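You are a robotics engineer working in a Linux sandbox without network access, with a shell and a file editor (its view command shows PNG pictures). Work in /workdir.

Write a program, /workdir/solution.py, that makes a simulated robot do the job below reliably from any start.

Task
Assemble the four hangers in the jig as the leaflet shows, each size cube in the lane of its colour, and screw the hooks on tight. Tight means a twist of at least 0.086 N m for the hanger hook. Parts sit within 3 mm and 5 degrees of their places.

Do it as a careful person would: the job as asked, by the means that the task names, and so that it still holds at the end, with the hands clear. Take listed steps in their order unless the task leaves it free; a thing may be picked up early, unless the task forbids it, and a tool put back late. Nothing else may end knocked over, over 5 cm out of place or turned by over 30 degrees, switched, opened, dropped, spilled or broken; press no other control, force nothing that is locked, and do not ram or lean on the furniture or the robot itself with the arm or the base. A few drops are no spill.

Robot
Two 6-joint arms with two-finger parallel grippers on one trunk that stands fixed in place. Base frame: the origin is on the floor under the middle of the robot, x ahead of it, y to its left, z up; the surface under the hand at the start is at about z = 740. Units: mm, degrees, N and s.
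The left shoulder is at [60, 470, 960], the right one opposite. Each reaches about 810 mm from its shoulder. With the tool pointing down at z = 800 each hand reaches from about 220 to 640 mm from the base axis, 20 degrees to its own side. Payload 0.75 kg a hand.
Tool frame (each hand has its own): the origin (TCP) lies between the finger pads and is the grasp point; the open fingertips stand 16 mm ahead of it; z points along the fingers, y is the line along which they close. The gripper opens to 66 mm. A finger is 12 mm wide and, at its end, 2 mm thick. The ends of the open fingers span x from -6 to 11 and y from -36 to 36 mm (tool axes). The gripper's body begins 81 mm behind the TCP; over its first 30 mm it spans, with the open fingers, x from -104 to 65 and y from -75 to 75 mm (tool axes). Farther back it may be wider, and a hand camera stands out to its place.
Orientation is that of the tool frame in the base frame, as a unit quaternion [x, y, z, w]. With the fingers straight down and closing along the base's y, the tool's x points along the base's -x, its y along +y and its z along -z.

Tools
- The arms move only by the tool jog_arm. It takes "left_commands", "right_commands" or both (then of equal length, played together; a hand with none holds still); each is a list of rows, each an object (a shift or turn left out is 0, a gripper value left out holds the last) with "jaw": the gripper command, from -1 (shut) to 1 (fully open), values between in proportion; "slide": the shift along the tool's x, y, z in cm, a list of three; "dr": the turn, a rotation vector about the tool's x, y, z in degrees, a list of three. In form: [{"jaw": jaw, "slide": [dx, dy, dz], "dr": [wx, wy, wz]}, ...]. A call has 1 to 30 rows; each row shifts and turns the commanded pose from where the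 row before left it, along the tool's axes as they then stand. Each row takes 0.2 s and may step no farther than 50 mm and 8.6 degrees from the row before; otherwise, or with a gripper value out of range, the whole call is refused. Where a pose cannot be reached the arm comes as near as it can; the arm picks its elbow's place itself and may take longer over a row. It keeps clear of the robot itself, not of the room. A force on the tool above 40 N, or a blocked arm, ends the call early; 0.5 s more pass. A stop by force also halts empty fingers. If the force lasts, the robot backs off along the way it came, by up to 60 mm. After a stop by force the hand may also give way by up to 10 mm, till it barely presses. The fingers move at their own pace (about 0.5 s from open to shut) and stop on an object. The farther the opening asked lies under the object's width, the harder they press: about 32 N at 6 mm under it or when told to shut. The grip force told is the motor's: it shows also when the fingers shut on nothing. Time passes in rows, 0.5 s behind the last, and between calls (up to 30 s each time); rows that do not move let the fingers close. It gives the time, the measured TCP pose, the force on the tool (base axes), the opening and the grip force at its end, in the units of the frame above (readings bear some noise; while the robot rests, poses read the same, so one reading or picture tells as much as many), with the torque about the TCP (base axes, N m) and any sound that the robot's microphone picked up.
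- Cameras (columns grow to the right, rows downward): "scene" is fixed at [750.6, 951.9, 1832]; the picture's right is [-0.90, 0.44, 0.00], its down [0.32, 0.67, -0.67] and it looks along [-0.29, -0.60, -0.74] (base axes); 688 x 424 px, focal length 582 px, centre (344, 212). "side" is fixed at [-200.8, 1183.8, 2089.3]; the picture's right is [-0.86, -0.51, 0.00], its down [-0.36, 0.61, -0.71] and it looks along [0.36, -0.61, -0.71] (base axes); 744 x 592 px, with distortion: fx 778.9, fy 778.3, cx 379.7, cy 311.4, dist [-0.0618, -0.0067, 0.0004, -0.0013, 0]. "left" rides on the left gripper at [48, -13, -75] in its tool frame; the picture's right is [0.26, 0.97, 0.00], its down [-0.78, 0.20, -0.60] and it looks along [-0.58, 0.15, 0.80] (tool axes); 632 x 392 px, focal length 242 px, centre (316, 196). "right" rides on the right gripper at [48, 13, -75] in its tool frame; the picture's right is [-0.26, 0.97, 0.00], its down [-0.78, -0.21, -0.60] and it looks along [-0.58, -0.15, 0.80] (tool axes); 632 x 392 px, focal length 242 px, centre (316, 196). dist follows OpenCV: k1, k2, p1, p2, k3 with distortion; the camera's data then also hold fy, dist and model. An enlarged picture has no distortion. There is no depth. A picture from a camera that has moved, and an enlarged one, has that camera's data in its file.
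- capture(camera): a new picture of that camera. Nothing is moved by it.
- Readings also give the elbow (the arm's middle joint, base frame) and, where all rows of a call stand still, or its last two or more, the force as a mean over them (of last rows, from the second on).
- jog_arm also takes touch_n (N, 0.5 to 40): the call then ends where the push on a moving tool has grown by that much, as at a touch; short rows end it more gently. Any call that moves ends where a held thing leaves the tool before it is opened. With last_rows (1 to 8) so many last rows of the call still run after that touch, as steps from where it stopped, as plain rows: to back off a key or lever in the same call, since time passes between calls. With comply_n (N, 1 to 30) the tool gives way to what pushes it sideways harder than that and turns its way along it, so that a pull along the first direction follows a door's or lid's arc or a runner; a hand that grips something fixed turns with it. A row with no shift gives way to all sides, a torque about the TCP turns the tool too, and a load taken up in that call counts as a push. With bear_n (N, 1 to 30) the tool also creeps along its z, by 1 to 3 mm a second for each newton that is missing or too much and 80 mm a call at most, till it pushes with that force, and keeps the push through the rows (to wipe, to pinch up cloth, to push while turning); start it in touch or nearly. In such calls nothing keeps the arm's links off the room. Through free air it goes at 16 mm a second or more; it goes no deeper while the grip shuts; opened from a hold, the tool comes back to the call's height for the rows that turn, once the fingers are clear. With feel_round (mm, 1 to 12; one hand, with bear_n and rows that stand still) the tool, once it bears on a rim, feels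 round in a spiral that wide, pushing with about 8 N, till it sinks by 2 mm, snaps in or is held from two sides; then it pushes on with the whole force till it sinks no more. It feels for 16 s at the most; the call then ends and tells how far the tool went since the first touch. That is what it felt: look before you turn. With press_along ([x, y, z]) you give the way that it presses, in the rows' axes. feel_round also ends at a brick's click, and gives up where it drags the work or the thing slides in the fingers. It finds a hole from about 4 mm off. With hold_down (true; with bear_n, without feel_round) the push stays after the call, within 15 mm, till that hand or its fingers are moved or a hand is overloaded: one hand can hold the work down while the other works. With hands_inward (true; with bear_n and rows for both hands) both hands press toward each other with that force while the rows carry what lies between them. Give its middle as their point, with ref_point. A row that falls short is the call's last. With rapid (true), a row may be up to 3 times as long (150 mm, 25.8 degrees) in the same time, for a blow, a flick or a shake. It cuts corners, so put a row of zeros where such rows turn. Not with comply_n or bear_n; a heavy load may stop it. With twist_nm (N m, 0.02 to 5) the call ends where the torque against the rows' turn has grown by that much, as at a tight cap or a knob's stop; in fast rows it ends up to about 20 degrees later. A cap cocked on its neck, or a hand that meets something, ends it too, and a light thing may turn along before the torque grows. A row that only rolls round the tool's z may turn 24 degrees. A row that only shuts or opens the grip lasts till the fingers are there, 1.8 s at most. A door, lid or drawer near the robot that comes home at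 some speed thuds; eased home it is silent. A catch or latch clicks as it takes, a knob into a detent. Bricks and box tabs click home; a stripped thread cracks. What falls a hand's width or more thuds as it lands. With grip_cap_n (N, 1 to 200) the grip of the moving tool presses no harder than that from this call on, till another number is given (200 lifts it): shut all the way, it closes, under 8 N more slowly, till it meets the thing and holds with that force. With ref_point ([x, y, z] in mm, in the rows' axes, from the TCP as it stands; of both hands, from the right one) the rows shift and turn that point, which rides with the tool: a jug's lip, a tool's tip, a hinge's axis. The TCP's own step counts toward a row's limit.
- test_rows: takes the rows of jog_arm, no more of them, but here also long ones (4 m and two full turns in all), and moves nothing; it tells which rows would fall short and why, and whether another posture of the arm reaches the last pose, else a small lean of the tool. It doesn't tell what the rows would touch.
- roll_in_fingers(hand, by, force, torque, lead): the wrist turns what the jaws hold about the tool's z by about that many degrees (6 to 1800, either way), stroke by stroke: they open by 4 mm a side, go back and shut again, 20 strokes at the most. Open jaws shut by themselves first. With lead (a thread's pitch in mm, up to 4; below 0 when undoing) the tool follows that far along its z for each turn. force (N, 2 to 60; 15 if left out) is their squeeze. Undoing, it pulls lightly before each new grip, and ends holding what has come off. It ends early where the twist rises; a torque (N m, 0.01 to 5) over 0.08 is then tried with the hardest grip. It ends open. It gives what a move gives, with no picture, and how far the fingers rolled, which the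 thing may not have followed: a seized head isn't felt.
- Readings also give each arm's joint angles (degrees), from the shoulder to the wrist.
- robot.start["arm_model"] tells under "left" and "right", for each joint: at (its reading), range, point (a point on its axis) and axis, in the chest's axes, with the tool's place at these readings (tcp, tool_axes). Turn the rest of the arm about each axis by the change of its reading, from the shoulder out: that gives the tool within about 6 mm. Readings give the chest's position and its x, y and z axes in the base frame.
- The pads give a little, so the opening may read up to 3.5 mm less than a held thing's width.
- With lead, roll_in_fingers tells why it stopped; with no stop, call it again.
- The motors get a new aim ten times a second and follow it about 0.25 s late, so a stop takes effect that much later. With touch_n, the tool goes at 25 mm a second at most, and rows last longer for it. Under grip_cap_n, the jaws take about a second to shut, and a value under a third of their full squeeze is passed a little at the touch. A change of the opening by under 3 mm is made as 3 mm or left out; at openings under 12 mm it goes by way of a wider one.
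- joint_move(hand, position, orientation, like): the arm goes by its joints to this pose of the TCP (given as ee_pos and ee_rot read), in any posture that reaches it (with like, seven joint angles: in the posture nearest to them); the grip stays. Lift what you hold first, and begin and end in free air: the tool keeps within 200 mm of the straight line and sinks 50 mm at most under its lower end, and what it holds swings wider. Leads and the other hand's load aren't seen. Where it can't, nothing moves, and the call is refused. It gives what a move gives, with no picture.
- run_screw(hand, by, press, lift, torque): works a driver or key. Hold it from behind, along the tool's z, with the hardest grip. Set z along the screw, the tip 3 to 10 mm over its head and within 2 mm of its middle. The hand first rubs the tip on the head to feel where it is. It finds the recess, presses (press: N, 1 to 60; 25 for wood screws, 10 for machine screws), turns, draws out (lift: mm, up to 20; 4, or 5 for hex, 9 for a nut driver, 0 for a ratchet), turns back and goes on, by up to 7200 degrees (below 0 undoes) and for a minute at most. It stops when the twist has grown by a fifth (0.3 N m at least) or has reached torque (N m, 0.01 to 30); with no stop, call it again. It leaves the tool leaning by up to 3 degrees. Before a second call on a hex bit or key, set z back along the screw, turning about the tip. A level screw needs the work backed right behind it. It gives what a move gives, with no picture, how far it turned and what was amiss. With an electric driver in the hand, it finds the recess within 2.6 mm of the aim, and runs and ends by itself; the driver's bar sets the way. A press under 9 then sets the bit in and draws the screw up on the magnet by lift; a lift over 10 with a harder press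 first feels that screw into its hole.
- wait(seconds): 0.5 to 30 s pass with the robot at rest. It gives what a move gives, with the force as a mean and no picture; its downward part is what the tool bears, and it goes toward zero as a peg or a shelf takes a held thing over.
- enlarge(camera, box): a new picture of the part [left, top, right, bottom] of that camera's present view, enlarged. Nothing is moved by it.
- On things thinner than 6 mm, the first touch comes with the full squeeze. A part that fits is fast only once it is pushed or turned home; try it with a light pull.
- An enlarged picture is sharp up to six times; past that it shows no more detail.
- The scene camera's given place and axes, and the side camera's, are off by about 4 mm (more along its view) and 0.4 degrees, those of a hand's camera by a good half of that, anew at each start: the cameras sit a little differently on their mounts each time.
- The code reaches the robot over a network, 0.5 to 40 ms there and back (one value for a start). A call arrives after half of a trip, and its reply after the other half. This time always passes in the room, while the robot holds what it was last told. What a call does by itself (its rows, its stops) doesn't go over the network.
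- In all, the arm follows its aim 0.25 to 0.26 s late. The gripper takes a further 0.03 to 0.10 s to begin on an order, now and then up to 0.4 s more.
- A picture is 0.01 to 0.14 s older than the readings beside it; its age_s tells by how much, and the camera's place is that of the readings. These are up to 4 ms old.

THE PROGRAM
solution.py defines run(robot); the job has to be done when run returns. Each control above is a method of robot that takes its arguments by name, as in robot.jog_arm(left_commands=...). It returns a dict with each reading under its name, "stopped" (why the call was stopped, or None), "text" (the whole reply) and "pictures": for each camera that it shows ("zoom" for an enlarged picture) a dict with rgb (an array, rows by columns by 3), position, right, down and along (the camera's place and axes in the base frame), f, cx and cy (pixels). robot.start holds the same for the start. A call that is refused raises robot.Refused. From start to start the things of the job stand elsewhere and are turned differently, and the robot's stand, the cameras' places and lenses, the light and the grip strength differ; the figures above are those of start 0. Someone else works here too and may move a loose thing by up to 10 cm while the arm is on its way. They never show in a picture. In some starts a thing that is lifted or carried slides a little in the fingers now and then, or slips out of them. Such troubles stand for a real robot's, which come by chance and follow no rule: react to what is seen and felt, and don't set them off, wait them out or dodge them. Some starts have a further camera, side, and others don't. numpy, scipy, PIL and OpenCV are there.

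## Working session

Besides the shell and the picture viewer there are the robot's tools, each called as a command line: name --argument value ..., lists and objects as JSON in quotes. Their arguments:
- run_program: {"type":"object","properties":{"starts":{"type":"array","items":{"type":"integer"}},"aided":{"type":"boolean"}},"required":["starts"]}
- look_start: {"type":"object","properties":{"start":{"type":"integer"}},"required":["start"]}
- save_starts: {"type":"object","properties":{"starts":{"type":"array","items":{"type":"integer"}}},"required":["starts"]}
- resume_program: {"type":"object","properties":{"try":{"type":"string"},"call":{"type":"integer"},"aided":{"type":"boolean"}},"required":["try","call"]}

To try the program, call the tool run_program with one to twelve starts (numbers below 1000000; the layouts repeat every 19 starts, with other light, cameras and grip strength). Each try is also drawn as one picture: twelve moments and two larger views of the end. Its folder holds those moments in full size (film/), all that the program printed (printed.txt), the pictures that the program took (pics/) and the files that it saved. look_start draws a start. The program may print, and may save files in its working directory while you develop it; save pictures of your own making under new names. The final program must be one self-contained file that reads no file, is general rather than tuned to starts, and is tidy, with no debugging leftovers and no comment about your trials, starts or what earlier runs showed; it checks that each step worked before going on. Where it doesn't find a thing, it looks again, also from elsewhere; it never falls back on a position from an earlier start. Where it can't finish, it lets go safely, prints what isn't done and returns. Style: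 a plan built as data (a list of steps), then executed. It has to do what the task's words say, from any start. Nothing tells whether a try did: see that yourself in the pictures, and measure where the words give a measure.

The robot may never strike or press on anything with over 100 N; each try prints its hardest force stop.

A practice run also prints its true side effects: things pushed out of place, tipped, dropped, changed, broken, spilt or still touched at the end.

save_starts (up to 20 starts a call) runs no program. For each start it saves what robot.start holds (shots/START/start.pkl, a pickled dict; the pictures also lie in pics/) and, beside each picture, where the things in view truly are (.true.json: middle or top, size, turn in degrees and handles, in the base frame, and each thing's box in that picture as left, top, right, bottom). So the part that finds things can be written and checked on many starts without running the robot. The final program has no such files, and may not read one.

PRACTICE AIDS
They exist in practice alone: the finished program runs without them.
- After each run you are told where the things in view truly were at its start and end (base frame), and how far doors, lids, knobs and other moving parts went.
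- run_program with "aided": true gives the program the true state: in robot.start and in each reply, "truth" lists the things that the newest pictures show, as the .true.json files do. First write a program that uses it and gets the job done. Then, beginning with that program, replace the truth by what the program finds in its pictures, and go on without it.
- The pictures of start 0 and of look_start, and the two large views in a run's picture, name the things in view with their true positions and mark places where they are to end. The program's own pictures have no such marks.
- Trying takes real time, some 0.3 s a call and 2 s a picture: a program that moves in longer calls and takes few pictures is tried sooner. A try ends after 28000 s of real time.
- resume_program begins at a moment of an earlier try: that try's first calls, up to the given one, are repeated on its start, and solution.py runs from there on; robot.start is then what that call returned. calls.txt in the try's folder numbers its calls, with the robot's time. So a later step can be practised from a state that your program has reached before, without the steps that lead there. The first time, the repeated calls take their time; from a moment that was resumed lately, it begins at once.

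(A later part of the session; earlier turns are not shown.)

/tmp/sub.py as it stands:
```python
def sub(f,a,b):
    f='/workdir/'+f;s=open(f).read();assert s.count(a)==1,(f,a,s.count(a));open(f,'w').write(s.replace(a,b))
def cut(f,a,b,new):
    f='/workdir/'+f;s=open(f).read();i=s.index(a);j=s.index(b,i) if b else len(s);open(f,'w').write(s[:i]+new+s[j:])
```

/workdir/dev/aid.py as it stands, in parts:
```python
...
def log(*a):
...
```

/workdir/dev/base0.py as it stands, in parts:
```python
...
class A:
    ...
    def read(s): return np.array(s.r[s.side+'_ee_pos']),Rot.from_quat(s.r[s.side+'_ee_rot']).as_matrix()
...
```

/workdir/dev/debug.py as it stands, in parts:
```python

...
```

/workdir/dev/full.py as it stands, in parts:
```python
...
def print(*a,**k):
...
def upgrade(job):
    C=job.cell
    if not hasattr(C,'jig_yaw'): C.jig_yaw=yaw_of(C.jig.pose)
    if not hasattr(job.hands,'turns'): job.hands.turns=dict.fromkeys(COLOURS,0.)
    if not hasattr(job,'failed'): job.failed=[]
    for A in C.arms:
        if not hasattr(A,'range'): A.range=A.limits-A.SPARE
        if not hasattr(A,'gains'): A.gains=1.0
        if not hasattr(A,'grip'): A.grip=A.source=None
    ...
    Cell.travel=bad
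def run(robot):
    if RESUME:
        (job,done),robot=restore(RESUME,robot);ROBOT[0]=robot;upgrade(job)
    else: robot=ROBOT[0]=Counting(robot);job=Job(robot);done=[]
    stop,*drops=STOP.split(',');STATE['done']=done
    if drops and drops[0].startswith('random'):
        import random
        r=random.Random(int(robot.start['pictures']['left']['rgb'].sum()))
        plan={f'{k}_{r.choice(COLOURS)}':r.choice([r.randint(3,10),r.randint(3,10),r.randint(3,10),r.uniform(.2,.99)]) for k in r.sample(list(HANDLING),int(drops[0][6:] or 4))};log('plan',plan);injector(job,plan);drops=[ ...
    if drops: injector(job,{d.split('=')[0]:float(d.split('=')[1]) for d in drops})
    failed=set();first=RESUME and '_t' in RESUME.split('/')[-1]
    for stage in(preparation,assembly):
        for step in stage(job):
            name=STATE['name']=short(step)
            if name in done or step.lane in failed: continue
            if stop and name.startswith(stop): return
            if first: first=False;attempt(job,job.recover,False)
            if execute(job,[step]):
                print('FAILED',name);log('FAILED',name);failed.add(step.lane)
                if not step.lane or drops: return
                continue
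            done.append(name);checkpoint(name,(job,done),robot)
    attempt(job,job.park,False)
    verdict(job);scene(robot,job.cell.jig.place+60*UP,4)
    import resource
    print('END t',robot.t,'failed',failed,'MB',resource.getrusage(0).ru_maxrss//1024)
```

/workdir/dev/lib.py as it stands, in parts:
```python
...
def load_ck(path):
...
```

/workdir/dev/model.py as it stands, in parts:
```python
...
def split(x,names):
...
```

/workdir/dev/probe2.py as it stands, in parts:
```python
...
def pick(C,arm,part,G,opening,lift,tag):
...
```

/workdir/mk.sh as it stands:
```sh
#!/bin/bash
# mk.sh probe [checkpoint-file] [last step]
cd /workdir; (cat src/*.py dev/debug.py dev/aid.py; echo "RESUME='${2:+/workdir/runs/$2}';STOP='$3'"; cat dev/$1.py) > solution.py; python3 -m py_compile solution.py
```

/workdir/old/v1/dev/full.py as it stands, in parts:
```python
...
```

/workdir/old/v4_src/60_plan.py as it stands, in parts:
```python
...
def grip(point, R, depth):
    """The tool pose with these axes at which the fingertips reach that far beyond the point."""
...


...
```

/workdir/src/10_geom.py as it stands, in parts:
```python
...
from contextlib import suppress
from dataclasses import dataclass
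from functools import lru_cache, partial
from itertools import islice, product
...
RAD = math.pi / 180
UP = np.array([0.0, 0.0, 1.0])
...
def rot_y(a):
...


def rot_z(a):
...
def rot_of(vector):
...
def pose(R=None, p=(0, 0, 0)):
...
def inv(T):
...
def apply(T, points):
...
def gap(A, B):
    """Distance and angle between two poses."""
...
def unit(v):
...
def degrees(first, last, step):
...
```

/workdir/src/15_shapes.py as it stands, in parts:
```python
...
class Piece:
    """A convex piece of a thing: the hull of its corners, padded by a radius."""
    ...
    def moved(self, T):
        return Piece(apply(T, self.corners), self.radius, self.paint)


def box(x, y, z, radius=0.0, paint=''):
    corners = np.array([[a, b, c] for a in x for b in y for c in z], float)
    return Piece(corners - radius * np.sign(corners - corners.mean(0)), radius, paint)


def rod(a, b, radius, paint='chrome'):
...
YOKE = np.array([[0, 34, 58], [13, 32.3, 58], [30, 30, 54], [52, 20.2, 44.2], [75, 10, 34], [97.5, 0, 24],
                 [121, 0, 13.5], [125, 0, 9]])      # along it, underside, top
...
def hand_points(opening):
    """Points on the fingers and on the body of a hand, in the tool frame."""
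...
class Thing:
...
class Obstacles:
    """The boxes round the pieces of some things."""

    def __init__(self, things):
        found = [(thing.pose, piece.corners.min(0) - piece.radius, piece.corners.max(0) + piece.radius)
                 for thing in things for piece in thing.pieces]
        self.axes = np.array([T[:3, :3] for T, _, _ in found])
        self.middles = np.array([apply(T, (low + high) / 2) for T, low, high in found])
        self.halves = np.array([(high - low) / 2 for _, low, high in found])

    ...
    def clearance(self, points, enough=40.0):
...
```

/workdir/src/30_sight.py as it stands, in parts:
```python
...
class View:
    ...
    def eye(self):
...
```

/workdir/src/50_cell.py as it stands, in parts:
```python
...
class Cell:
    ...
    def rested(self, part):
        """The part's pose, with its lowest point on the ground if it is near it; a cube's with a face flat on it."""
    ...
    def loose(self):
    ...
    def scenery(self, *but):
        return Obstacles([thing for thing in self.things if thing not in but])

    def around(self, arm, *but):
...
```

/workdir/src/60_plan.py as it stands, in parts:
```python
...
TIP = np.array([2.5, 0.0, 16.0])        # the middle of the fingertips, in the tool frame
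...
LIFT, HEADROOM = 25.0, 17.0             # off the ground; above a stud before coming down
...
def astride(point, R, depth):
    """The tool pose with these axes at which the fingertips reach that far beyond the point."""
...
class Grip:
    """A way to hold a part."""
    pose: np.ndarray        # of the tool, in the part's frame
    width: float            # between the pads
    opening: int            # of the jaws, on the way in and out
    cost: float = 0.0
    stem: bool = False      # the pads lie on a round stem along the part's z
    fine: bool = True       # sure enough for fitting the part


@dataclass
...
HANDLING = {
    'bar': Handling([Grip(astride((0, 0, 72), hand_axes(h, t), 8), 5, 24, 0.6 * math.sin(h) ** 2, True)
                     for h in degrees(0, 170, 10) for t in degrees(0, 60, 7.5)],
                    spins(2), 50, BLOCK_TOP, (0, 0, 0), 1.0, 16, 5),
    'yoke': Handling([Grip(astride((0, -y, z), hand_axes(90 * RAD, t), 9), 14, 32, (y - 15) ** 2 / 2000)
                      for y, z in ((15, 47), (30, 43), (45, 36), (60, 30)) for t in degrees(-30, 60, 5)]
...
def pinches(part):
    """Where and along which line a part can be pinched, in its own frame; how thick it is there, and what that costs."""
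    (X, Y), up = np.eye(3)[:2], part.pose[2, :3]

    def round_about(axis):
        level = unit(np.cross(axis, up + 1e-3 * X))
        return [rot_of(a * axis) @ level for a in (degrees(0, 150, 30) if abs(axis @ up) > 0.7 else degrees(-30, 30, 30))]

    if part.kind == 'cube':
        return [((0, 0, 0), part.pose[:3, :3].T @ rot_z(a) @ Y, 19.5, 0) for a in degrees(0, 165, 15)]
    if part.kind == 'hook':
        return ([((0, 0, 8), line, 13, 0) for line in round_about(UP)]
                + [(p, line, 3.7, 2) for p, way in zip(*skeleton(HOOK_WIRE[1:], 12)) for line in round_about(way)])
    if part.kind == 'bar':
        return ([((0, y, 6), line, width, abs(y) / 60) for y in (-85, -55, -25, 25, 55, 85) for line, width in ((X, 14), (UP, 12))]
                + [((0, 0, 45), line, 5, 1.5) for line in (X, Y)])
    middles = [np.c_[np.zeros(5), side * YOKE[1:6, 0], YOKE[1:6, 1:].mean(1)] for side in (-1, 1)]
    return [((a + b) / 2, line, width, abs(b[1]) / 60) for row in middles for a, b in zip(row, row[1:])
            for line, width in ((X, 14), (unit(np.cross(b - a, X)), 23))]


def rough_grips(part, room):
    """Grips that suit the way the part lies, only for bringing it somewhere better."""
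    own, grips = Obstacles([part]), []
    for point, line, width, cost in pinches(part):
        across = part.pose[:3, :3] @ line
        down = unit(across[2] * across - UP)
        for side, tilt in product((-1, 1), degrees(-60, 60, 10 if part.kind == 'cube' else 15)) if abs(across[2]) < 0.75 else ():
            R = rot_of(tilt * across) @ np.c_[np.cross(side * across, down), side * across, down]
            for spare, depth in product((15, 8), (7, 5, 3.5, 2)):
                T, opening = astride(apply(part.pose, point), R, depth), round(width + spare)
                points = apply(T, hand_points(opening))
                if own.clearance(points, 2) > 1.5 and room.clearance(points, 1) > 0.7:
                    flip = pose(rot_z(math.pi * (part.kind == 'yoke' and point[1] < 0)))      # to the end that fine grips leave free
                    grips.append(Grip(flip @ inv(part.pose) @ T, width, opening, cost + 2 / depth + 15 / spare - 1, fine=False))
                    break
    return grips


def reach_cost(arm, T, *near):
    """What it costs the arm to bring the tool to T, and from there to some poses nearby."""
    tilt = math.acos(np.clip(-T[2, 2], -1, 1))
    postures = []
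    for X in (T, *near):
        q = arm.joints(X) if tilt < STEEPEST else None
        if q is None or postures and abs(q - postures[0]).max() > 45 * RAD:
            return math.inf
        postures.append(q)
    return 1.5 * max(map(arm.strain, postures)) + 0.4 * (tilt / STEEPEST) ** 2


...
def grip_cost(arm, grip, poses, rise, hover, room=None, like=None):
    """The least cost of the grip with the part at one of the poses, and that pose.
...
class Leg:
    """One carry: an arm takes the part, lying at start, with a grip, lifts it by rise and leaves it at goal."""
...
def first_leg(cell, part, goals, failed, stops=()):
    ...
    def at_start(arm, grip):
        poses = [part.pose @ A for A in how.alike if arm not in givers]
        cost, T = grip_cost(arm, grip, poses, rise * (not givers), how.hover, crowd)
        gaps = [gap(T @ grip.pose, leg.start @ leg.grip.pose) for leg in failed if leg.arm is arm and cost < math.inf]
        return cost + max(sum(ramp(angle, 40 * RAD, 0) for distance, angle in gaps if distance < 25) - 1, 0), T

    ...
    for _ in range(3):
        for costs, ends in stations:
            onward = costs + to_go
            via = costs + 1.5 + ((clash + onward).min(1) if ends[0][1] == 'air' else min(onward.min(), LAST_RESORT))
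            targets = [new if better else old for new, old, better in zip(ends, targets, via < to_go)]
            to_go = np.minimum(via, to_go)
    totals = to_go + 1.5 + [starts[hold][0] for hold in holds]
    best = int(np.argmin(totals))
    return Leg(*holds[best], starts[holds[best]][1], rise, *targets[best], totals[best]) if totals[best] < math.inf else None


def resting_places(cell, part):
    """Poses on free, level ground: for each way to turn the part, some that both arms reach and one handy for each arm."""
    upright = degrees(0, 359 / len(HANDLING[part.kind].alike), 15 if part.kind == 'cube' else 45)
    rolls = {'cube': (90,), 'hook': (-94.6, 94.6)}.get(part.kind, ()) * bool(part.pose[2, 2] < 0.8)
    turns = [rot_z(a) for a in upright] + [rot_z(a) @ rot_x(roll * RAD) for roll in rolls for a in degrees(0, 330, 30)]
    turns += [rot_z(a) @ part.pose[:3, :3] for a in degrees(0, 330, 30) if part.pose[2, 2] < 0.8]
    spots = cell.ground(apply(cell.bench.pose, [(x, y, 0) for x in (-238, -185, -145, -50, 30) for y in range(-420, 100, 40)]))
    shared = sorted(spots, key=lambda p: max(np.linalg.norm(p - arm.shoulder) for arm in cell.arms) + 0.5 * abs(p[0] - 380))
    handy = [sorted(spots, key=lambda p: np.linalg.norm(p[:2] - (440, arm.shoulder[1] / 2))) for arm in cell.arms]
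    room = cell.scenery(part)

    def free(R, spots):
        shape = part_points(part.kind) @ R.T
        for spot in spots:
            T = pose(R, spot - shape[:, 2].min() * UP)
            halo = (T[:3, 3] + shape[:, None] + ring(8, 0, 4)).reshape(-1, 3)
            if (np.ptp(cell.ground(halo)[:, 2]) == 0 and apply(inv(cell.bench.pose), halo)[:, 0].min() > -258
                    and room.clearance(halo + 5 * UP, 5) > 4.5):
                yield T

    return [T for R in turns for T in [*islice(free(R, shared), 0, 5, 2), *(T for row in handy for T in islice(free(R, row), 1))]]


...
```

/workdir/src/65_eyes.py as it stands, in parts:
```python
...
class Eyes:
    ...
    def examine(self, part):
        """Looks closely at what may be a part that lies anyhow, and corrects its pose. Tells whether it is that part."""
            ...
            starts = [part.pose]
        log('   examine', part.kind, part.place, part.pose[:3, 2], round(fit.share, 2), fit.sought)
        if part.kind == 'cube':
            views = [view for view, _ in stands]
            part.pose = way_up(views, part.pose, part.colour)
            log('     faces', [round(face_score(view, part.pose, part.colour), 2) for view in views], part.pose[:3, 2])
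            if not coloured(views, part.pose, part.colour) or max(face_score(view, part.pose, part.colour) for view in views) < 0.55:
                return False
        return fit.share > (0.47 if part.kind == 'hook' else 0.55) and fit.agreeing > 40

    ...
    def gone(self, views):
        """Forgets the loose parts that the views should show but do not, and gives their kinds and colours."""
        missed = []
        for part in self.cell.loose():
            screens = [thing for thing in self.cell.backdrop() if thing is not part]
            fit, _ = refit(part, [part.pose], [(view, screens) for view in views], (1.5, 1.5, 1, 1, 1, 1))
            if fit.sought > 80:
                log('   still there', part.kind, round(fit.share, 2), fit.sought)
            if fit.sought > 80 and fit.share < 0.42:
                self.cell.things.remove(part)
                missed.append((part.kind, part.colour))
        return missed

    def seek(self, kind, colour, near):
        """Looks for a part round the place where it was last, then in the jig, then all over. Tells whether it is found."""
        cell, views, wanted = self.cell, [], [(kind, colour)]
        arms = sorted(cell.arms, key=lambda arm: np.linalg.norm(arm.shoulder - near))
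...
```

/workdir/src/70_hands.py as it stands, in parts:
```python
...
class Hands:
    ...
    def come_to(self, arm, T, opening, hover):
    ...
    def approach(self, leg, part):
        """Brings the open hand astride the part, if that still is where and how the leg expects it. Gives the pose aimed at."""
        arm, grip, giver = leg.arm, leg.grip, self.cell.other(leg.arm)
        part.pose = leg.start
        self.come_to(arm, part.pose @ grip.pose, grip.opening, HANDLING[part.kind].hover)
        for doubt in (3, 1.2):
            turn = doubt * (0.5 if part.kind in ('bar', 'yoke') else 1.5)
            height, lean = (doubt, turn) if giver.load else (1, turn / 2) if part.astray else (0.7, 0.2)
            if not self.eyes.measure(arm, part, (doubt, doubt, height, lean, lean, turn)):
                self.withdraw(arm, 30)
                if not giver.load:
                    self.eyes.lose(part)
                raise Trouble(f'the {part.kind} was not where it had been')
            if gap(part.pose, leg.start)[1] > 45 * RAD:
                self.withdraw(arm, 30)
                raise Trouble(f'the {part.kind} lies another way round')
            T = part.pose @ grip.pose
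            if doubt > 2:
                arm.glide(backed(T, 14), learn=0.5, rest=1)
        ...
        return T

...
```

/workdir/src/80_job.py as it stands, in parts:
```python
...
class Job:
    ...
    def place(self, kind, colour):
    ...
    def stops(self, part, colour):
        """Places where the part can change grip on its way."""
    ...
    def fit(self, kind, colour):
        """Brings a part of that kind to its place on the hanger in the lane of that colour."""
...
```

View /tmp/s.png

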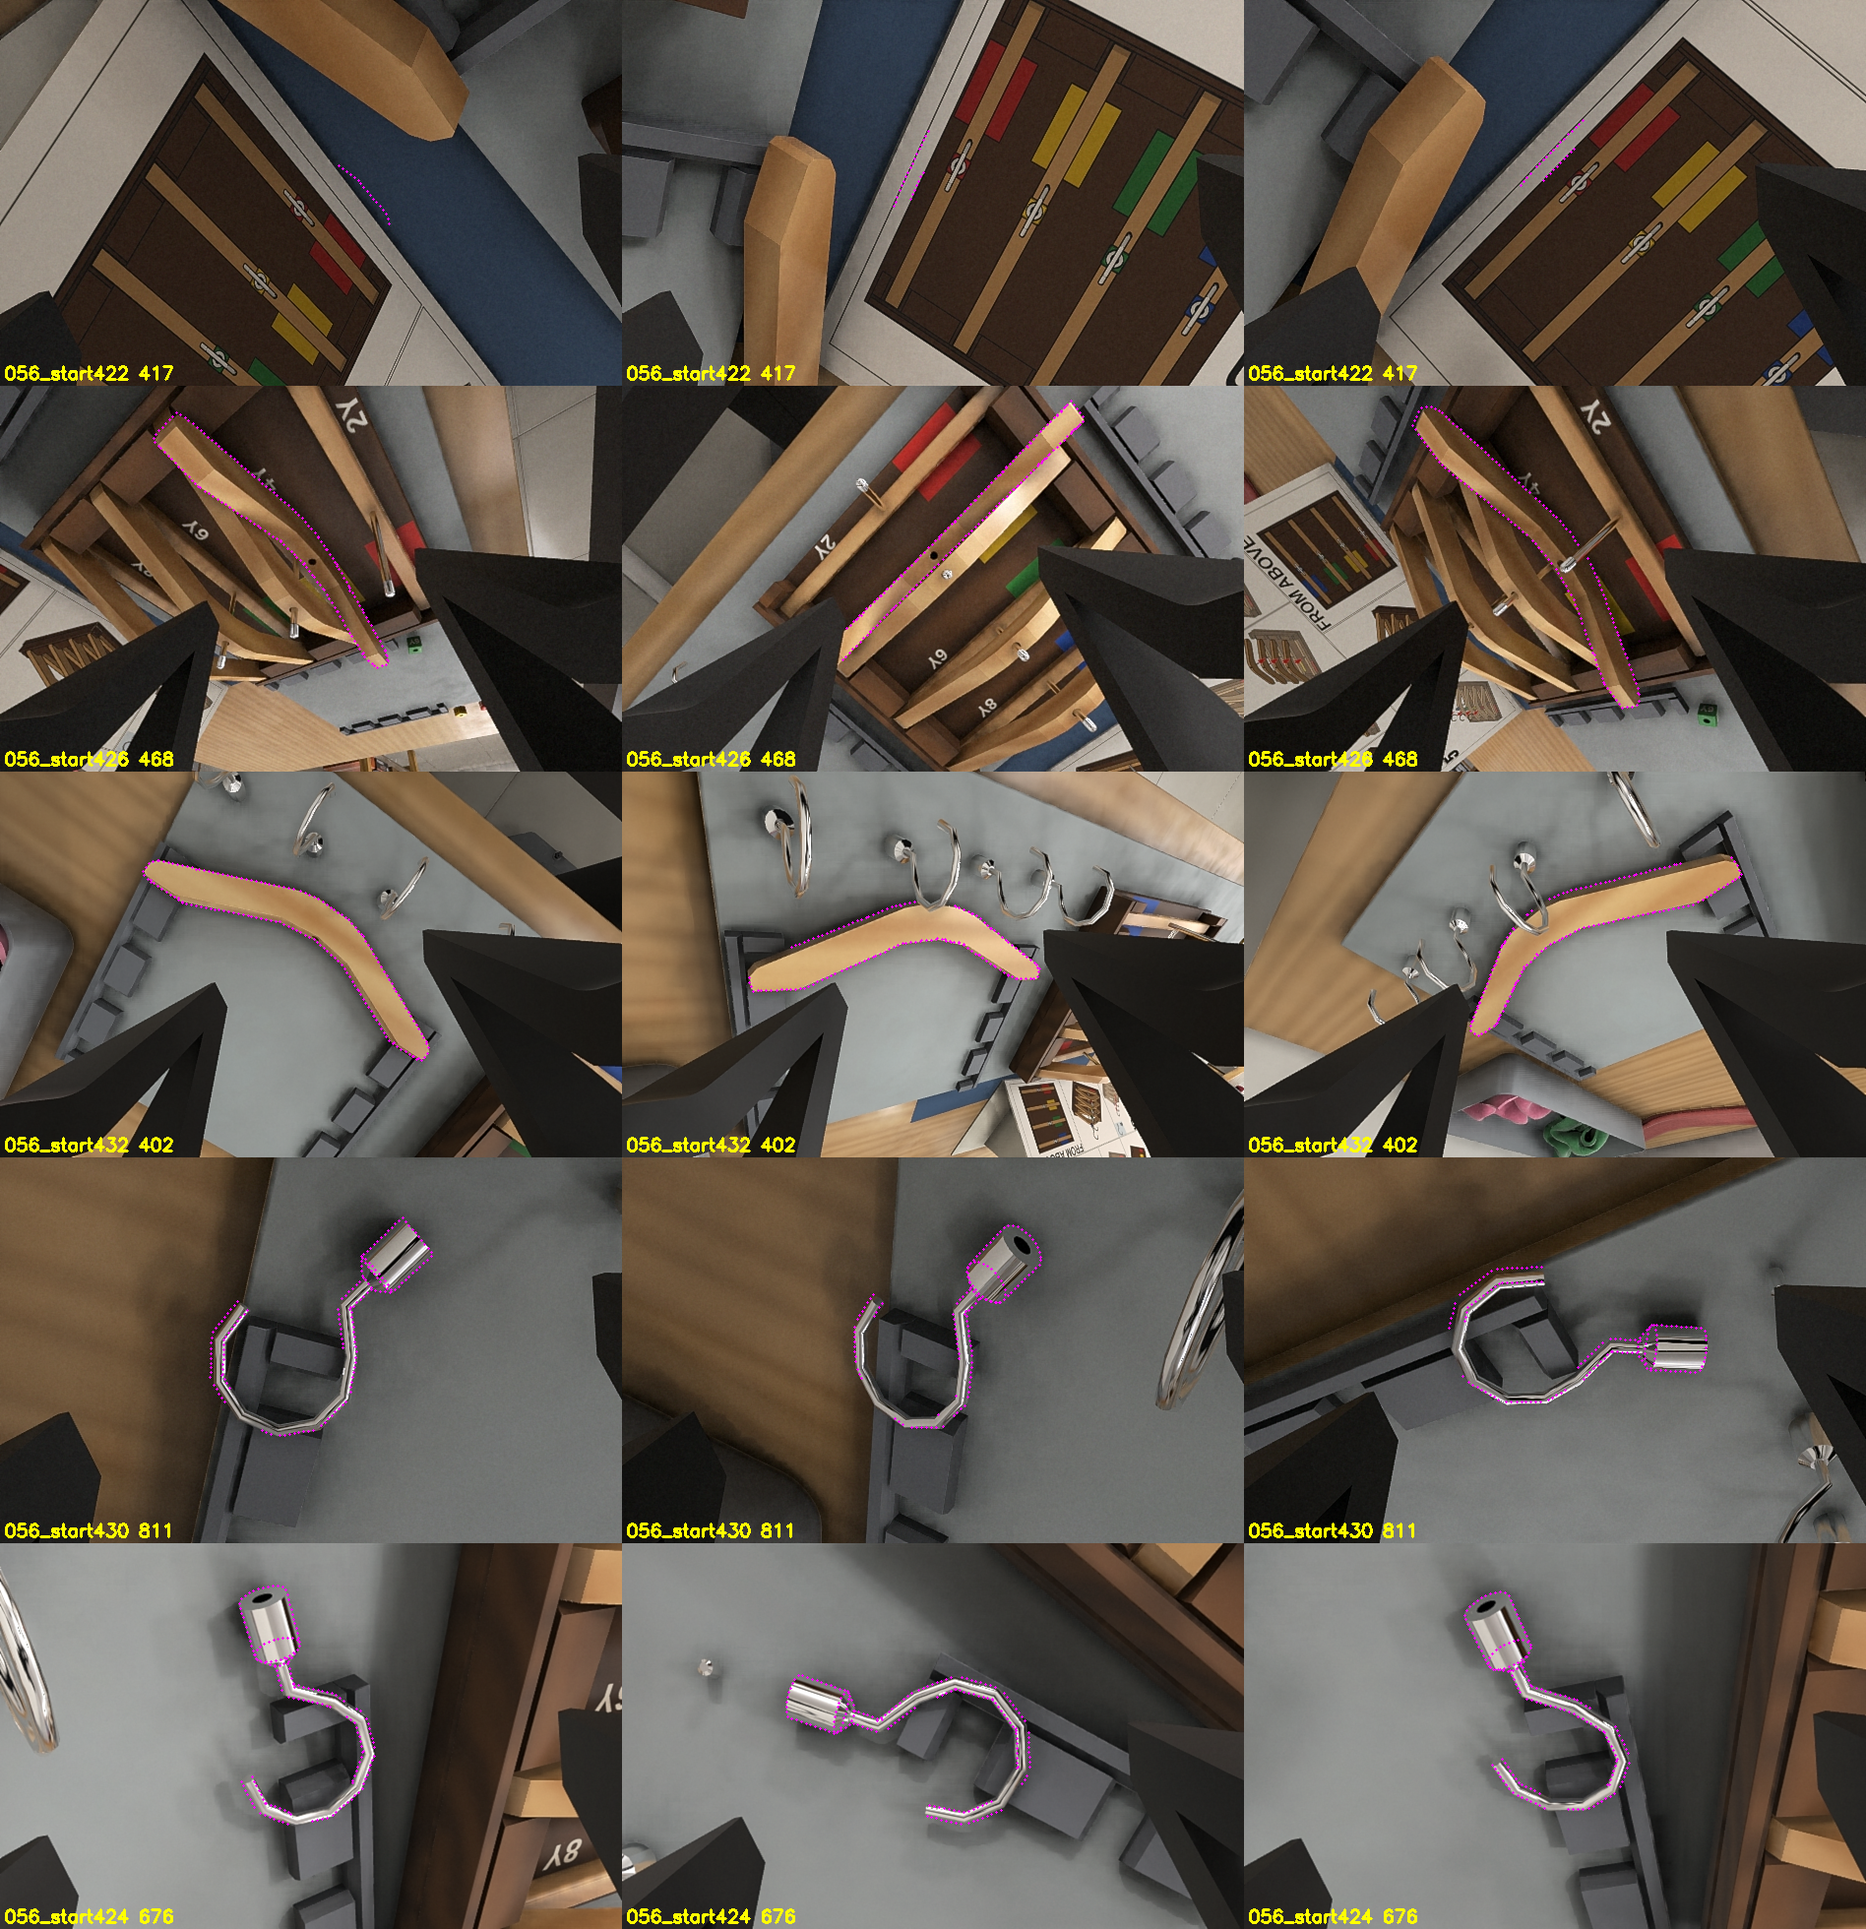

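```bash
cd /workdir; cat > /tmp/t7.py <<'E'
exec(open('/workdir/dev/lib.py').read())
job=load_ck(sys.argv[1]);C=job.cell;kind=sys.argv[2];colour=sys.argv[3]
for part in job.loose(kind,colour):
    if not part.astray: continue
    part.pose=C.rested(part);room=C.scenery(part);how=HANDLING[kind];print([(p.kind,p.place.round(),p.astray) for p in C.loose()])
    st=job.stops(part,colour);print(len(st))
    if kind=='hook':
        for g in rough_grips(part,room)[:14]:
            T=part.pose@g.pose;cs=[grip_cost(C.right,g,[P],LIFT+HEADROOM,how.hover,room,part.pose)[0] for P,_ in st];c0=[grip_cost(C.right,g,[P],LIFT+HEADROOM,how.hover,None,part.pose)[0] for P,_ in st]
            print(apply(g.pose,TIP),T[:3,2],g.opening,np.isfinite(c0).sum(),np.isfinite(cs).sum())
        continue
    own=Obstacles([part])
    for point,line,width,cost in pinches(part):
        across=part.pose[:3,:3]@line;down=unit(across[2]*across-UP);out=[]
        if abs(across[2])>.75: continue
        for tilt in degrees(-60,60,30):
            R=rot_of(tilt*across)@np.c_[np.cross(across,down),across,down];P=apply(astride(apply(part.pose,point),R,2),hand_points(round(width+15)));out+=[round(own.clearance(P,5),1),round(room.clearance(P,5),1),'|']
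        print(apply(part.pose,point),across,*out)
E
python3 /tmp/t7.py 056_start430/ck_hook_red_t0.pkl hook red;  python3 /tmp/t7.py 056_start432/ck_yoke_blue_t1.pkl yoke blue; python3 /tmp/t7.py 056_start422/ck_yoke_red_t1.pkl yoke red;  python3 /tmp/t7.py 056_start426/ck_yoke_red_t1.pkl yoke red; sed -n '/DROPPED yoke/,/no grip/p' runs/056_start422/log.txt | grep -v "tour\|guess" | cut -c1-150 | grep -v " stray " | head -40
```

```text
[('hook', array([ 328., -367.,  758.]), True)]
220
[-0.72 -3.27  6.97] [-0.22  0.13 -0.97] 28 0 0
[-1.08 -4.88  7.82] [-0. -0. -1.] 28 0 0
[-0.74 -3.33  8.78] [ 0.22 -0.13 -0.97] 28 0 0
[-0.67 -3.02  9.64] [ 0.43 -0.26 -0.87] 28 0 0
[-0.55 -2.5  10.38] [ 0.61 -0.36 -0.71] 28 2 0
[-0.51 -2.33  5.44] [-0.61  0.36 -0.71] 28 11 0
[-0.64 -2.9   6.14] [-0.43  0.26 -0.87] 28 8 0
[-0.72 -3.27  6.97] [-0.22  0.13 -0.97] 28 0 0
[-1.08 -4.88  7.82] [-0. -0. -1.] 28 0 0
[-0.74 -3.33  8.78] [ 0.22 -0.13 -0.97] 28 0 0
[18.06 -1.48 51.23] [-0.25 -0.44 -0.87] 19 0 0
[18.06 -1.48 51.23] [-0.25 -0.44 -0.87] 19 0 0
[('cube', array([266., 371., 747.]), False), ('cube', array([340., 337., 747.]), False), ('cube', array([239., 164., 748.]), False), ('cube', array([607., 258., 747.]), False), ('hook', array([ 313., -323.,  752.]), False), ('hook', array([ 313., -391.,  752.]), False), ('hook', array([ 313., -459.,  751.]), False), ('hook', array([ 314., -526.,  751.]), False), ('yoke', array([ 400., -420.,  772.]), True)]
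73
[ 357.37 -398.4   762.26] [-0.96  0.17 -0.23] 1.6 -8.0 | 3.3 -1.3 | 3.3 -1.3 | -0.3 -1.5 | -3.3 -29.4 |
[ 363.51 -378.86  763.82] [-0.89  0.4  -0.21] -0.3 -6.1 | 0.0 -1.1 | 0.4 1.6 | -0.3 -0.0 | -0.2 -27.7 |
[ 373.04 -356.28  766.21] [-0.89  0.4  -0.21] -4.8 -4.3 | -0.4 -0.9 | 0.2 0.4 | -0.8 -1.3 | -0.4 -25.3 |
[ 382.67 -333.45  768.63] [-0.89  0.4  -0.21] -4.8 -1.3 | -0.1 -1.0 | 0.3 -0.9 | -0.5 -1.8 | -0.3 -22.9 |
[ 357.74 -441.4   762.16] [0.95 0.19 0.23] 1.6 -8.1 | 3.3 0.5 | 3.3 -1.5 | -0.3 -1.5 | -3.2 -29.6 |
[ 364.2  -460.85  763.63] [0.88 0.41 0.21] -0.3 -6.3 | 0.0 -1.0 | 0.4 -1.4 | -0.2 -1.7 | -0.2 -27.9 |
[ 374.11 -483.28  765.91] [0.89 0.41 0.21] -4.3 -4.0 | -0.4 -1.3 | 0.2 -1.4 | -0.8 0.6 | -0.4 -25.6 |
[ 384.12 -505.95  768.22] [0.89 0.41 0.21] -4.3 -1.7 | -0.1 -0.5 | 0.3 0.8 | -0.5 4.1 | -0.3 -23.3 |
[('cube', array([383., 272., 760.]), False), ('cube', array([290., 242., 748.]), False), ('cube', array([373., 470., 747.]), False), ('cube', array([408., 178., 759.]), False), ('hook', array([ 366., -288.,  752.]), False), ('hook', array([ 365., -356.,  752.]), False), ('hook', array([ 366., -425.,  751.]), False), ('hook', array([ 669., -228.,  761.]), True), ('yoke', array([ 618., -303.,  771.]), True)]
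81
[ 658.67 -284.38  751.68] [ 0.89  0.12 -0.44] -5.7 -53.9 | -0.5 -63.7 | 3.4 -55.1 | 3.3 -29.1 | 1.3 -41.5 |
[ 654.17 -264.53  754.53] [ 0.84  0.35 -0.41] -0.6 -38.1 | -0.5 -48.8 | 0.2 -59.4 | 0.2 -52.4 | -0.4 -38.6 |
[ 646.72 -241.49  758.95] [ 0.84  0.35 -0.41] -0.5 -32.9 | -0.7 -43.4 | 0.0 -58.5 | -0.0 -62.7 | -0.6 -39.0 |
[ 639.2  -218.18  763.42] [ 0.84  0.35 -0.41] -0.4 -26.1 | -0.6 -37.7 | 0.1 -51.2 | 0.1 -61.3 | -3.5 -52.5 |
[ 655.85 -327.28  751.76] [-0.87  0.24  0.44] -6.1 -19.2 | -0.5 -4.1 | 3.4 -45.6 | 3.3 -57.0 | 1.3 -70.9 |
[ 648.79 -346.36  754.69] [-0.79  0.46  0.41] -0.6 -23.9 | -0.5 2.3 | 0.2 -30.2 | 0.2 -66.2 | -0.4 -70.0 |
[ 638.38 -368.21  759.21] [-0.79  0.46  0.41] -0.5 -33.4 | -0.7 -5.4 | 0.0 -9.7 | -0.0 -50.8 | -0.6 -72.1 |
[ 627.88 -390.31  763.77] [-0.79  0.46  0.41] -0.4 -34.4 | -0.6 -17.2 | 0.1 5.0 | 0.1 -35.5 | -4.0 -64.7 |
[('cube', array([300., 451., 746.]), False), ('cube', array([260., 454., 747.]), False), ('cube', array([345., 457., 747.]), False), ('cube', array([342., 186., 759.]), False), ('hook', array([ 305., -222.,  752.]), False), ('hook', array([ 306., -290.,  752.]), False), ('hook', array([ 305., -358.,  752.]), False), ('hook', array([ 306., -427.,  752.]), False), ('yoke', array([363., -14., 824.]), True)]
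96
[363.5  -35.66 780.86] [-1.   -0.01 -0.01] -6.1 -6.5 | -0.4 -4.2 | 5.0 -3.3 | 1.0 -3.8 | -7.0 -13.6 |
[363.53 -55.13 787.42] [-1.   -0.01 -0.01] 3.1 -5.0 | 5.0 -5.6 | 5.0 -4.9 | 1.0 -5.0 | -0.7 -12.3 |
[363.55 -77.59 797.52] [-1.   -0.01 -0.01] 5.0 -6.9 | 5.0 -7.0 | 5.0 -7.0 | 1.0 -7.0 | 1.0 -7.1 |
[ 363.57 -100.29  807.73] [-1.   -0.01 -0.01] 5.0 -6.9 | 5.0 -6.8 | 5.0 -6.3 | 5.0 -6.2 | 1.0 -6.9 |
[363.26   7.34 780.66] [-1.   -0.01 -0.01] -7.0 -6.1 | -1.8 -4.1 | 5.0 -4.1 | 5.0 -4.0 | -5.2 -13.5 |
[363.09  26.87 787.04] [-1.   -0.01 -0.01] -5.1 -5.0 | 5.0 -5.4 | 5.0 -4.9 | 5.0 -4.9 | 1.8 -12.7 |
[362.86  49.41 796.94] [-1.   -0.01 -0.01] -7.0 -6.9 | 5.0 -6.9 | 5.0 -6.9 | 5.0 -6.9 | 5.0 -7.0 |
[362.63  72.21 806.93] [-1.   -0.01 -0.01] -0.8 -6.9 | 5.0 -7.0 | 5.0 -7.0 | 5.0 -7.0 | 5.0 -6.9 |
  520  366 f201 DROPPED yoke [ 600.27 -283.56  901.81]
  520  366 f201 TROUBLE injected drop
[yoke_yellow_t0 call 367 t 520 cpu 70]
  542  384 f206    still there yoke 0.7 847
  542  384 f208    still there hook 0.7 95
  542  384 f210    still there hook 0.35 105
  612  409 f250    examine yoke [ 617.51 -303.04  771.54] [ 0.89 -0.07 -0.44] 0.66 490
  643  417 f273    examine hook [ 668.93 -227.83  761.2 ] [0.04 0.99 0.12] 0.72 89
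  643  417 f273 TROUBLE freeing the yoke slipped out of the fingers
  650  420 f275    jig seen [-0.08  0.13 -0.11] [-0.02  0.01 -0.36] 0.86 83
  653  422 f277    jig seen [ 0.92  0.93 -0.13] [-0.03 -0.03 -0.26] 0.84 45
  656  424 f279    jig seen [ 0.08  0.38 -0.5 ] [-0.04 -0.1  -0.27] 0.88 143
  656  424 f279    jig [471.66 -14.89 766.2 ] 0.24261560265110313
  656  424 f279 yoke yellow: right from [ 500.74 -317.29  752.1 ] to [436.66 -15.04 778.2 ] place tilt 0 0 cost 1.74 
  663  428 f280    measure yoke [-1.26 -1.16  0.43] [-0.05 -0.12 -0.19] 0.81 477 
  665  431 f281    measure yoke [ 0.33  0.49 -0.56] [-0.02  0.01  0.05] 0.79 479 
  670  437 f285    hold yoke [-0.52  0.63 -0.34] [ 0.02  0.78 -0.1 ] 0.73 0.73 496 13.3 
  676  440 f289    hold yoke [-0.4   0.16 -0.1 ] [-0.14  0.56 -0.1 ] 0.75 0.75 504 13.3 
  682  444 f289    pair 20 -0.13 [67.91 43.86]
  682  444 f290    stud [ 0.79  0.76 -2.48] [ 0.24 -0.5   0.  ] 0.79 189 2
  685  447 f294    hold yoke [-0.31  0.17 -0.1 ] [-0.13  0.43 -0.05] 0.75 0.74 505 13.3 
  688  449 f294    peck [0. 0.] [0.7  0.56] [-1.13 -0.04 -6.72] [2.2 3.4 0.2]
  696  453 f294    wiggle 0 1 [ 0.32 -0.1   4.95]
  697  454 f294    down -3 [ 0.59 -0.49  1.08] [ 0.7 -0.5 10.5]
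  701  459 f295    stays yoke [ 0.91  1.   -3.49] [ 1.44 -0.36  0.22] 0.6 621
[yoke_yellow call 459 t 701 cpu 138]
  731  472 f300    still there hook 0.73 100
  731  472 f303    still there hook 0.46 198
  754  479 f314    examine yoke [ 616.83 -303.35  772.7 ] [ 0.89 -0.07 -0.45] 0.78 446
  754  479 f314 TROUBLE no grip takes the yoke to its place
```

```bash
cd /workdir; cat > /tmp/e5.py <<'E'
exec(open('/tmp/sub.py').read())
sub('src/15_shapes.py',"""        return Piece(apply(T, self.corners), self.radius, self.paint)
""","""        return Piece(apply(T, self.corners), self.radius, self.paint)

    @cached_property
    def slant(self):
        \"\"\"The turn of the frame in which the piece has the smallest box round it.\"\"\"
        turns = [pose(turn(a)) for a in degrees(0, 85, 5) for turn in (rot_x, rot_y)]
        return min(turns, key=lambda T: np.prod(np.ptp(self.corners @ T[:3, :3], axis=0) + 2 * self.radius + 1))
""")
cut('src/15_shapes.py','''    """The boxes round the pieces of some things."""''','        self.axes = ','''    """The boxes round the pieces of some things: square to the things, or snug."""

    def __init__(self, things, snug=False):
        pieces = [(thing.pose @ piece.slant, piece.moved(piece.slant.T)) if snug else (thing.pose, piece)
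                  for thing in things for piece in thing.pieces]
        found = [(T, piece.corners.min(0) - piece.radius, piece.corners.max(0) + piece.radius) for T, piece in pieces]
''')
sub('src/10_geom.py','import lru_cache, partial','import cached_property, lru_cache, partial')
sub('src/50_cell.py',"""        return Obstacles([thing for thing in self.things if thing not in but])
""","""        return Obstacles([thing for thing in self.things if thing not in but], any(thing.astray for thing in but))
""")
sub('src/60_plan.py',"own, grips = Obstacles([part]), []","own, grips = Obstacles([part], snug=True), []")
sub('src/60_plan.py',"np.c_[np.zeros(5), side * YOKE[1:6, 0], YOKE[1:6, 1:].mean(1)]","np.c_[np.zeros(6), side * YOKE[1:7, 0], YOKE[1:7, 1:].mean(1)]")
sub('src/60_plan.py',"""[((a + b) / 2, line, width, abs(b[1]) / 60) for row in middles for a, b in zip(row, row[1:])
            for line, width in ((X, 14), (unit(np.cross(b - a, X)), 23))]""","""[((a + b) / 2, line, width, abs(b[1]) / 60 + 6 * (abs(b[1]) > 100)) for row in middles for a, b in zip(row, row[1:])
            for line, width in ((X, 14), (unit(np.cross(b - a, X)), 23 if abs(b[1]) < 100 else 19))]""")
sub('src/60_plan.py',"""[(x, y, 0) for x in (-238, -185, -145, -50, 30) for y in range(-420, 100, 40)]))""","""[(x, y, 0) for x in (-238, -185, -145, -50, 30)
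                                                for y in range(-420 if x < -100 else -660, 100, 40)]))""")
sub('src/65_eyes.py',"""            if fit.sought > 80 and fit.share < 0.42:
                self.cell.things.remove(part)
                missed.append((part.kind, part.colour))
""","""            if fit.sought > 80 and fit.share < 0.42:
                self.cell.things.remove(part)
                seen = Thing(part.kind, part.pose, part.colour, astray=True)
                if self.examine(seen):
                    self.cell.things.append(part if np.all(gap(seen.pose, part.pose) < np.array([5, 8 * RAD])) else seen)
                else:
                    missed.append((part.kind, part.colour))
""")
sub('src/65_eyes.py',"""        return fit.share > (0.47 if part.kind == 'hook' else 0.55) and fit.agreeing > 40""","""        return fit.share > (0.47 if part.kind == 'hook' else 0.55) and fit.agreeing > (40 if part.kind == 'cube' else 110)""")
E
python3 /tmp/e5.py; grep -h " examine " runs/05[456]*/log.txt runs/042*/log.txt| awk '{print $5, $(NF-1), $NF, $(NF-1)*$NF}' | sort -k1,1 -k4,4n | awk '{if($1!=p){printf "\n%s: ",$1;n=0};p=$1; if(n++<14) printf "%s/%s ",$2,$3}'; echo
cat > /tmp/ng.sh <<'E'
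export OMP_NUM_THREADS=1; (for a in "056_start422/ck_yoke_red_t1.pkl yoke red" "056_start426/ck_yoke_red_t1.pkl yoke red" "055_start412/ck_yoke_red_t1.pkl yoke red" "055_start414/ck_yoke_red_t1.pkl yoke red" "055_start413/ck_bar_blue_t1.pkl bar blue"; do echo $a; python3 /tmp/t5.py $a 2>&1 | tail -6 | tr '\n' ';'; echo; done > /tmp/o1 & for a in "056_start432/ck_yoke_blue_t1.pkl yoke blue" "056_start430/ck_hook_red_t0.pkl hook red" "056_start424/ck_hook_red_t0.pkl hook red" "055_start415/ck_hook_red_t1.pkl hook red" "055_start418/ck_bar_red_t1.pkl bar red"; do echo $a; python3 /tmp/t5.py $a 2>&1 | tail -6| tr '\n' ';'; echo; done > /tmp/o2; wait); cat /tmp/o1 /tmp/o2
E
bash /tmp/ng.sh
```

```text
bar: 0.76/445 0.72/497 0.81/443 0.83/463 0.84/459 0.83/465 0.84/462 0.84/462 0.73/540 0.74/533 0.73/542 0.77/520 0.74/546 0.74/554 
cube: 0.0/0 0.0/0 0.31/17 0.05/193 0.26/73 0.38/71 0.87/35 0.1/370 0.58/86 0.86/59 0.84/66 0.66/86 0.87/67 0.71/84 
hook: 0.0/0 0.0/0 0.14/38 0.36/30 0.41/45 0.27/81 0.27/140 0.09/421 0.08/483 0.37/105 0.11/458 0.08/647 0.33/172 0.26/220 
yoke: 0.59/71 0.63/73 0.52/91 0.65/74 0.65/74 0.64/76 0.65/76 0.62/97 0.55/117 0.54/120 0.58/119 0.55/129 0.62/443 0.74/430 
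056_start422/ck_yoke_red_t1.pkl yoke red
rise 91;left fine 86 [0, 0, 0] inf;left rough 2 [0, 0, 0] inf;right fine 86 [0, 0, 0] inf;right rough 2 [0, 0, 0] inf;None 9.493054151535034;
056_start426/ck_yoke_red_t1.pkl yoke red
rise 100;left fine 86 [0, 0, 0] inf;left rough 28 [28, 28, 26] 4.151227464109357;right fine 86 [0, 0, 0] inf;right rough 28 [8, 4, 2] 4.955293281028731;('left', 'ground', np.float64(36.30245492821871)) 13.864644765853882;
055_start412/ck_yoke_red_t1.pkl yoke red
rise 37;left fine 86 [0, 0, 0] inf;left rough 12 [0, 0, 0] inf;right fine 86 [0, 0, 0] inf;right rough 12 [0, 0, 0] inf;None 10.651108503341675;
055_start414/ck_yoke_red_t1.pkl yoke red
rise 100;left fine 86 [0, 0, 0] inf;left rough 0 [0, 0, 0] None;right fine 86 [0, 0, 0] inf;right rough 0 [0, 0, 0] None;None 8.94778323173523;
055_start413/ck_bar_blue_t1.pkl bar blue
rise 100;left fine 162 [0, 0, 0] inf;left rough 9 [0, 0, 0] inf;right fine 162 [0, 0, 0] inf;right rough 9 [0, 0, 0] inf;None 19.820417642593384;
056_start432/ck_yoke_blue_t1.pkl yoke blue
rise 25;left fine 86 [0, 0, 0] inf;left rough 16 [0, 0, 0] inf;right fine 86 [0, 0, 0] inf;right rough 16 [11, 11, 6] 2.3762700588146943;('right', 'air', np.float64(7.651447653070356)) 10.790364027023315;
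056_start430/ck_hook_red_t0.pkl hook red
rise 25;left fine 48 [0, 0, 0] inf;left rough 12 [0, 0, 0] inf;right fine 48 [6, 6, 0] inf;right rough 12 [12, 12, 12] 0.29593654079274945;('right', 'ground', np.float64(6.75116042801505)) 9.360080480575562;
056_start424/ck_hook_red_t0.pkl hook red
rise 25;left fine 48 [0, 0, 0] inf;left rough 16 [0, 0, 0] inf;right fine 48 [3, 2, 0] inf;right rough 16 [15, 15, 13] 0.200000328873695;('right', 'ground', np.float64(6.563489932612232)) 12.569142580032349;
055_start415/ck_hook_red_t1.pkl hook red
rise 43;left fine 48 [0, 0, 0] inf;left rough 4 [0, 0, 0] inf;right fine 48 [6, 6, 0] inf;right rough 4 [4, 4, 4] 6.514906501478707;('right', 'ground', np.float64(12.166810502482939)) 13.995099067687988;
055_start418/ck_bar_red_t1.pkl bar red
rise 37;left fine 162 [0, 0, 0] inf;left rough 22 [5, 5, 1] 2.6830094140035357;right fine 162 [0, 0, 0] inf;right rough 22 [0, 0, 0] inf;('left', 'ground', np.float64(7.491279893401213)) 16.66130805015564;
```

```bash
cd /workdir; grep " examine yoke" runs/05[456]*/log.txt runs/042*/log.txt | awk '$NF<200' | cut -c1-120 | head -5; cat > /tmp/e6.py <<'E'
exec(open('/tmp/sub.py').read())
sub('src/60_plan.py',"""    fine: bool = True       # sure enough for fitting the part
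""","""    fine: bool = True       # sure enough for fitting the part
    cant: np.ndarray = field(default_factory=pose)      # the turn that the part makes as the pads close on it
""")
sub('src/10_geom.py',"import dataclass","import dataclass, field")
cut('src/60_plan.py','    own, grips = Obstacles([part], snug=True), []','def reach_cost','''    own, grips = Obstacles([part], snug=True), []
    for (point, line, width, cost), angle in product(pinches(part), (0, -27, 27) if part.kind in ('bar', 'yoke') else (0,)):
        cant = pose(p=point) @ pose(rot_y(angle * RAD)) @ inv(pose(p=point))
        flip = pose(rot_z(math.pi * (part.kind == 'yoke' and point[1] < 0)))        # to the end that fine grips leave free
        across = (part.pose @ cant)[:3, :3] @ line
        down = unit(across[2] * across - UP)
        for side, tilt in product((-1, 1), degrees(-60, 60, 10 if part.kind == 'cube' else 15)) if abs(across[2]) < 0.75 else ():
            R = rot_of(tilt * across) @ np.c_[np.cross(side * across, down), side * across, down]
            for spare, depth in product((15, 8), (7, 5, 3.5, 2)):
                T, opening = astride(apply(part.pose, point), R, depth), round(width + spare)
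                points = apply(T, hand_points(opening))
                if own.clearance(points, 2) > 1.5 and room.clearance(points, 1) > 0.7:
                    grips.append(Grip(flip @ inv(part.pose @ cant) @ T, width, opening, cost + 2 / depth + 15 / spare - 1 + 8 * bool(angle),
                                      fine=False, cant=flip @ cant @ flip))
                    break
    return grips


''')
sub('src/60_plan.py',"""        poses = [part.pose @ A for A in how.alike if arm not in givers]
""","""        poses = [part.pose @ A @ grip.cant for A in how.alike if arm not in givers]
""")
sub('src/60_plan.py',"""    return Leg(*holds[best], starts[holds[best]][1], rise, *targets[best], totals[best]) if totals[best] < math.inf else None""",
"""    arm, grip = holds[best]
    return Leg(arm, grip, starts[arm, grip][1] @ inv(grip.cant), rise, *targets[best], totals[best]) if totals[best] < math.inf else None""")
sub('src/70_hands.py',"self.come_to(arm, part.pose @ grip.pose, grip.opening","self.come_to(arm, part.pose @ grip.cant @ grip.pose, grip.opening")
sub('src/70_hands.py',"            T = part.pose @ grip.pose\n","            T = part.pose @ grip.cant @ grip.pose\n")
sub('dev/full.py',"    for A in C.arms:\n","    Grip.cant=np.eye(4)\n    for A in C.arms:\n")
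sub('dev/lib.py',"    if not hasattr(job,'failed')","    Grip.cant=np.eye(4);job.cell.things=[t for t in job.cell.things if not(t.kind=='hook' and t.place[0]>660)]\n    if not hasattr(job,'failed')")
E
python3 /tmp/e6.py; bash /tmp/ng.sh
```

```text
runs/055_start414/log.txt:  645  448 f275    examine yoke [ 714.74 -225.26  744.12] [-1.   -0.08  0.04] 0.52 91
runs/055_start414/log.txt:  654  455 f277    examine yoke [ 714.73 -225.46  744.49] [-1.   -0.08  0.03] 0.58 119
runs/055_start414/log.txt:  785  550 f328    examine yoke [ 715.03 -225.18  744.05] [-1.   -0.07  0.01] 0.55 129
runs/055_start414/log.txt:  794  557 f330    examine yoke [ 715.05 -225.27  743.67] [-1.   -0.08  0.03] 0.55 117
runs/055_start414/log.txt:  803  564 f332    examine yoke [ 715.89 -226.99  744.18] [-1.   -0.09  0.03] 0.59 71
056_start422/ck_yoke_red_t1.pkl yoke red
rise 91;left fine 86 [0, 0, 0] inf;left rough 13 [0, 0, 0] inf;right fine 86 [0, 0, 0] inf;right rough 13 [0, 0, 0] inf;('right', 'air', np.float64(13.595388950851284)) 13.097619533538818;
056_start426/ck_yoke_red_t1.pkl yoke red
rise 100;left fine 86 [0, 0, 0] inf;left rough 77 [75, 75, 71] 4.151227464109357;right fine 86 [0, 0, 0] inf;right rough 77 [22, 11, 5] 4.955293281028731;('left', 'ground', np.float64(36.30245492821871)) 23.399810075759888;
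055_start412/ck_yoke_red_t1.pkl yoke red
rise 37;left fine 86 [0, 0, 0] inf;left rough 28 [0, 0, 0] inf;right fine 86 [0, 0, 0] inf;right rough 28 [0, 0, 0] inf;('right', 'ground', np.float64(44.41813450138029)) 13.816363334655762;
055_start414/ck_yoke_red_t1.pkl yoke red
rise 100;left fine 86 [0, 0, 0] inf;left rough 0 [0, 0, 0] None;right fine 86 [0, 0, 0] inf;right rough 0 [0, 0, 0] None;None 12.065867185592651;
055_start413/ck_bar_blue_t1.pkl bar blue
rise 100;left fine 162 [0, 0, 0] inf;left rough 77 [15, 9, 1] 6.095348906591888;right fine 162 [0, 0, 0] inf;right rough 77 [9, 8, 0] inf;('left', 'ground', np.float64(37.37816994480261)) 24.93325448036194;
056_start432/ck_yoke_blue_t1.pkl yoke blue
rise 25;left fine 86 [0, 0, 0] inf;left rough 40 [0, 0, 0] inf;right fine 86 [0, 0, 0] inf;right rough 40 [23, 23, 8] 2.3762700588146943;('right', 'air', np.float64(7.651447653070356)) 14.553389072418213;
056_start430/ck_hook_red_t0.pkl hook red
rise 25;left fine 48 [0, 0, 0] inf;left rough 12 [0, 0, 0] inf;right fine 48 [6, 6, 0] inf;right rough 12 [12, 12, 12] 0.29593654079274945;('right', 'ground', np.float64(6.75116042801505)) 10.820902109146118;
056_start424/ck_hook_red_t0.pkl hook red
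rise 25;left fine 48 [0, 0, 0] inf;left rough 16 [0, 0, 0] inf;right fine 48 [3, 2, 0] inf;right rough 16 [15, 15, 13] 0.200000328873695;('right', 'ground', np.float64(6.563489932612232)) 11.98391079902649;
055_start415/ck_hook_red_t1.pkl hook red
rise 43;left fine 48 [0, 0, 0] inf;left rough 4 [0, 0, 0] inf;right fine 48 [6, 6, 0] inf;right rough 4 [4, 4, 4] 6.514906501478707;('right', 'ground', np.float64(12.166810502482939)) 11.581687211990356;
055_start418/ck_bar_red_t1.pkl bar red
rise 37;left fine 162 [0, 0, 0] inf;left rough 32 [8, 8, 2] 2.6830094140035357;right fine 162 [0, 0, 0] inf;right rough 32 [0, 0, 0] inf;('left', 'ground', np.float64(7.491279893401213)) 22.71495294570923;
```

```bash
cd /workdir; cat > /tmp/e7.py <<'E'
exec(open('/tmp/sub.py').read())
sub('dev/full.py',"""def run(robot):
    if RESUME:
""","""def pick(robot):
    import re
    def when(p):
        d,f=os.path.split(p);return float(re.findall(r'\\['+f[3:-4]+r' call \\d+ t (\\d+)',open(d+'/log.txt').read())[-1])
    return min([p if p[0]=='/' else '/workdir/runs/'+p for p in RESUME.split('+')],key=lambda p:abs(when(p)-robot.start['t']))
def run(robot):
    global RESUME
    if RESUME:
        RESUME=pick(robot);print(RESUME)
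""")
E
python3 /tmp/e7.py; grep -h "^\[yoke_red_t1" runs/056_start42[26]/log.txt; grep -h "^\[yoke_blue_t1" runs/056_start432/log.txt;  grep -h "^\[hook_red_t0" runs/056_start430/log.txt; ./mk.sh full 056_start422/ck_yoke_red_t1.pkl+056_start426/ck_yoke_red_t1.pkl+056_start432/ck_yoke_blue_t1.pkl+056_start430/ck_hook_red_t0.pkl cube
```

```text
[yoke_red_t1 call 506 t 811 cpu 182]
[yoke_red_t1 call 494 t 756 cpu 149]
[yoke_blue_t1 call 428 t 666 cpu 130]
[hook_red_t0 call 1093 t 1686 cpu 296]
```

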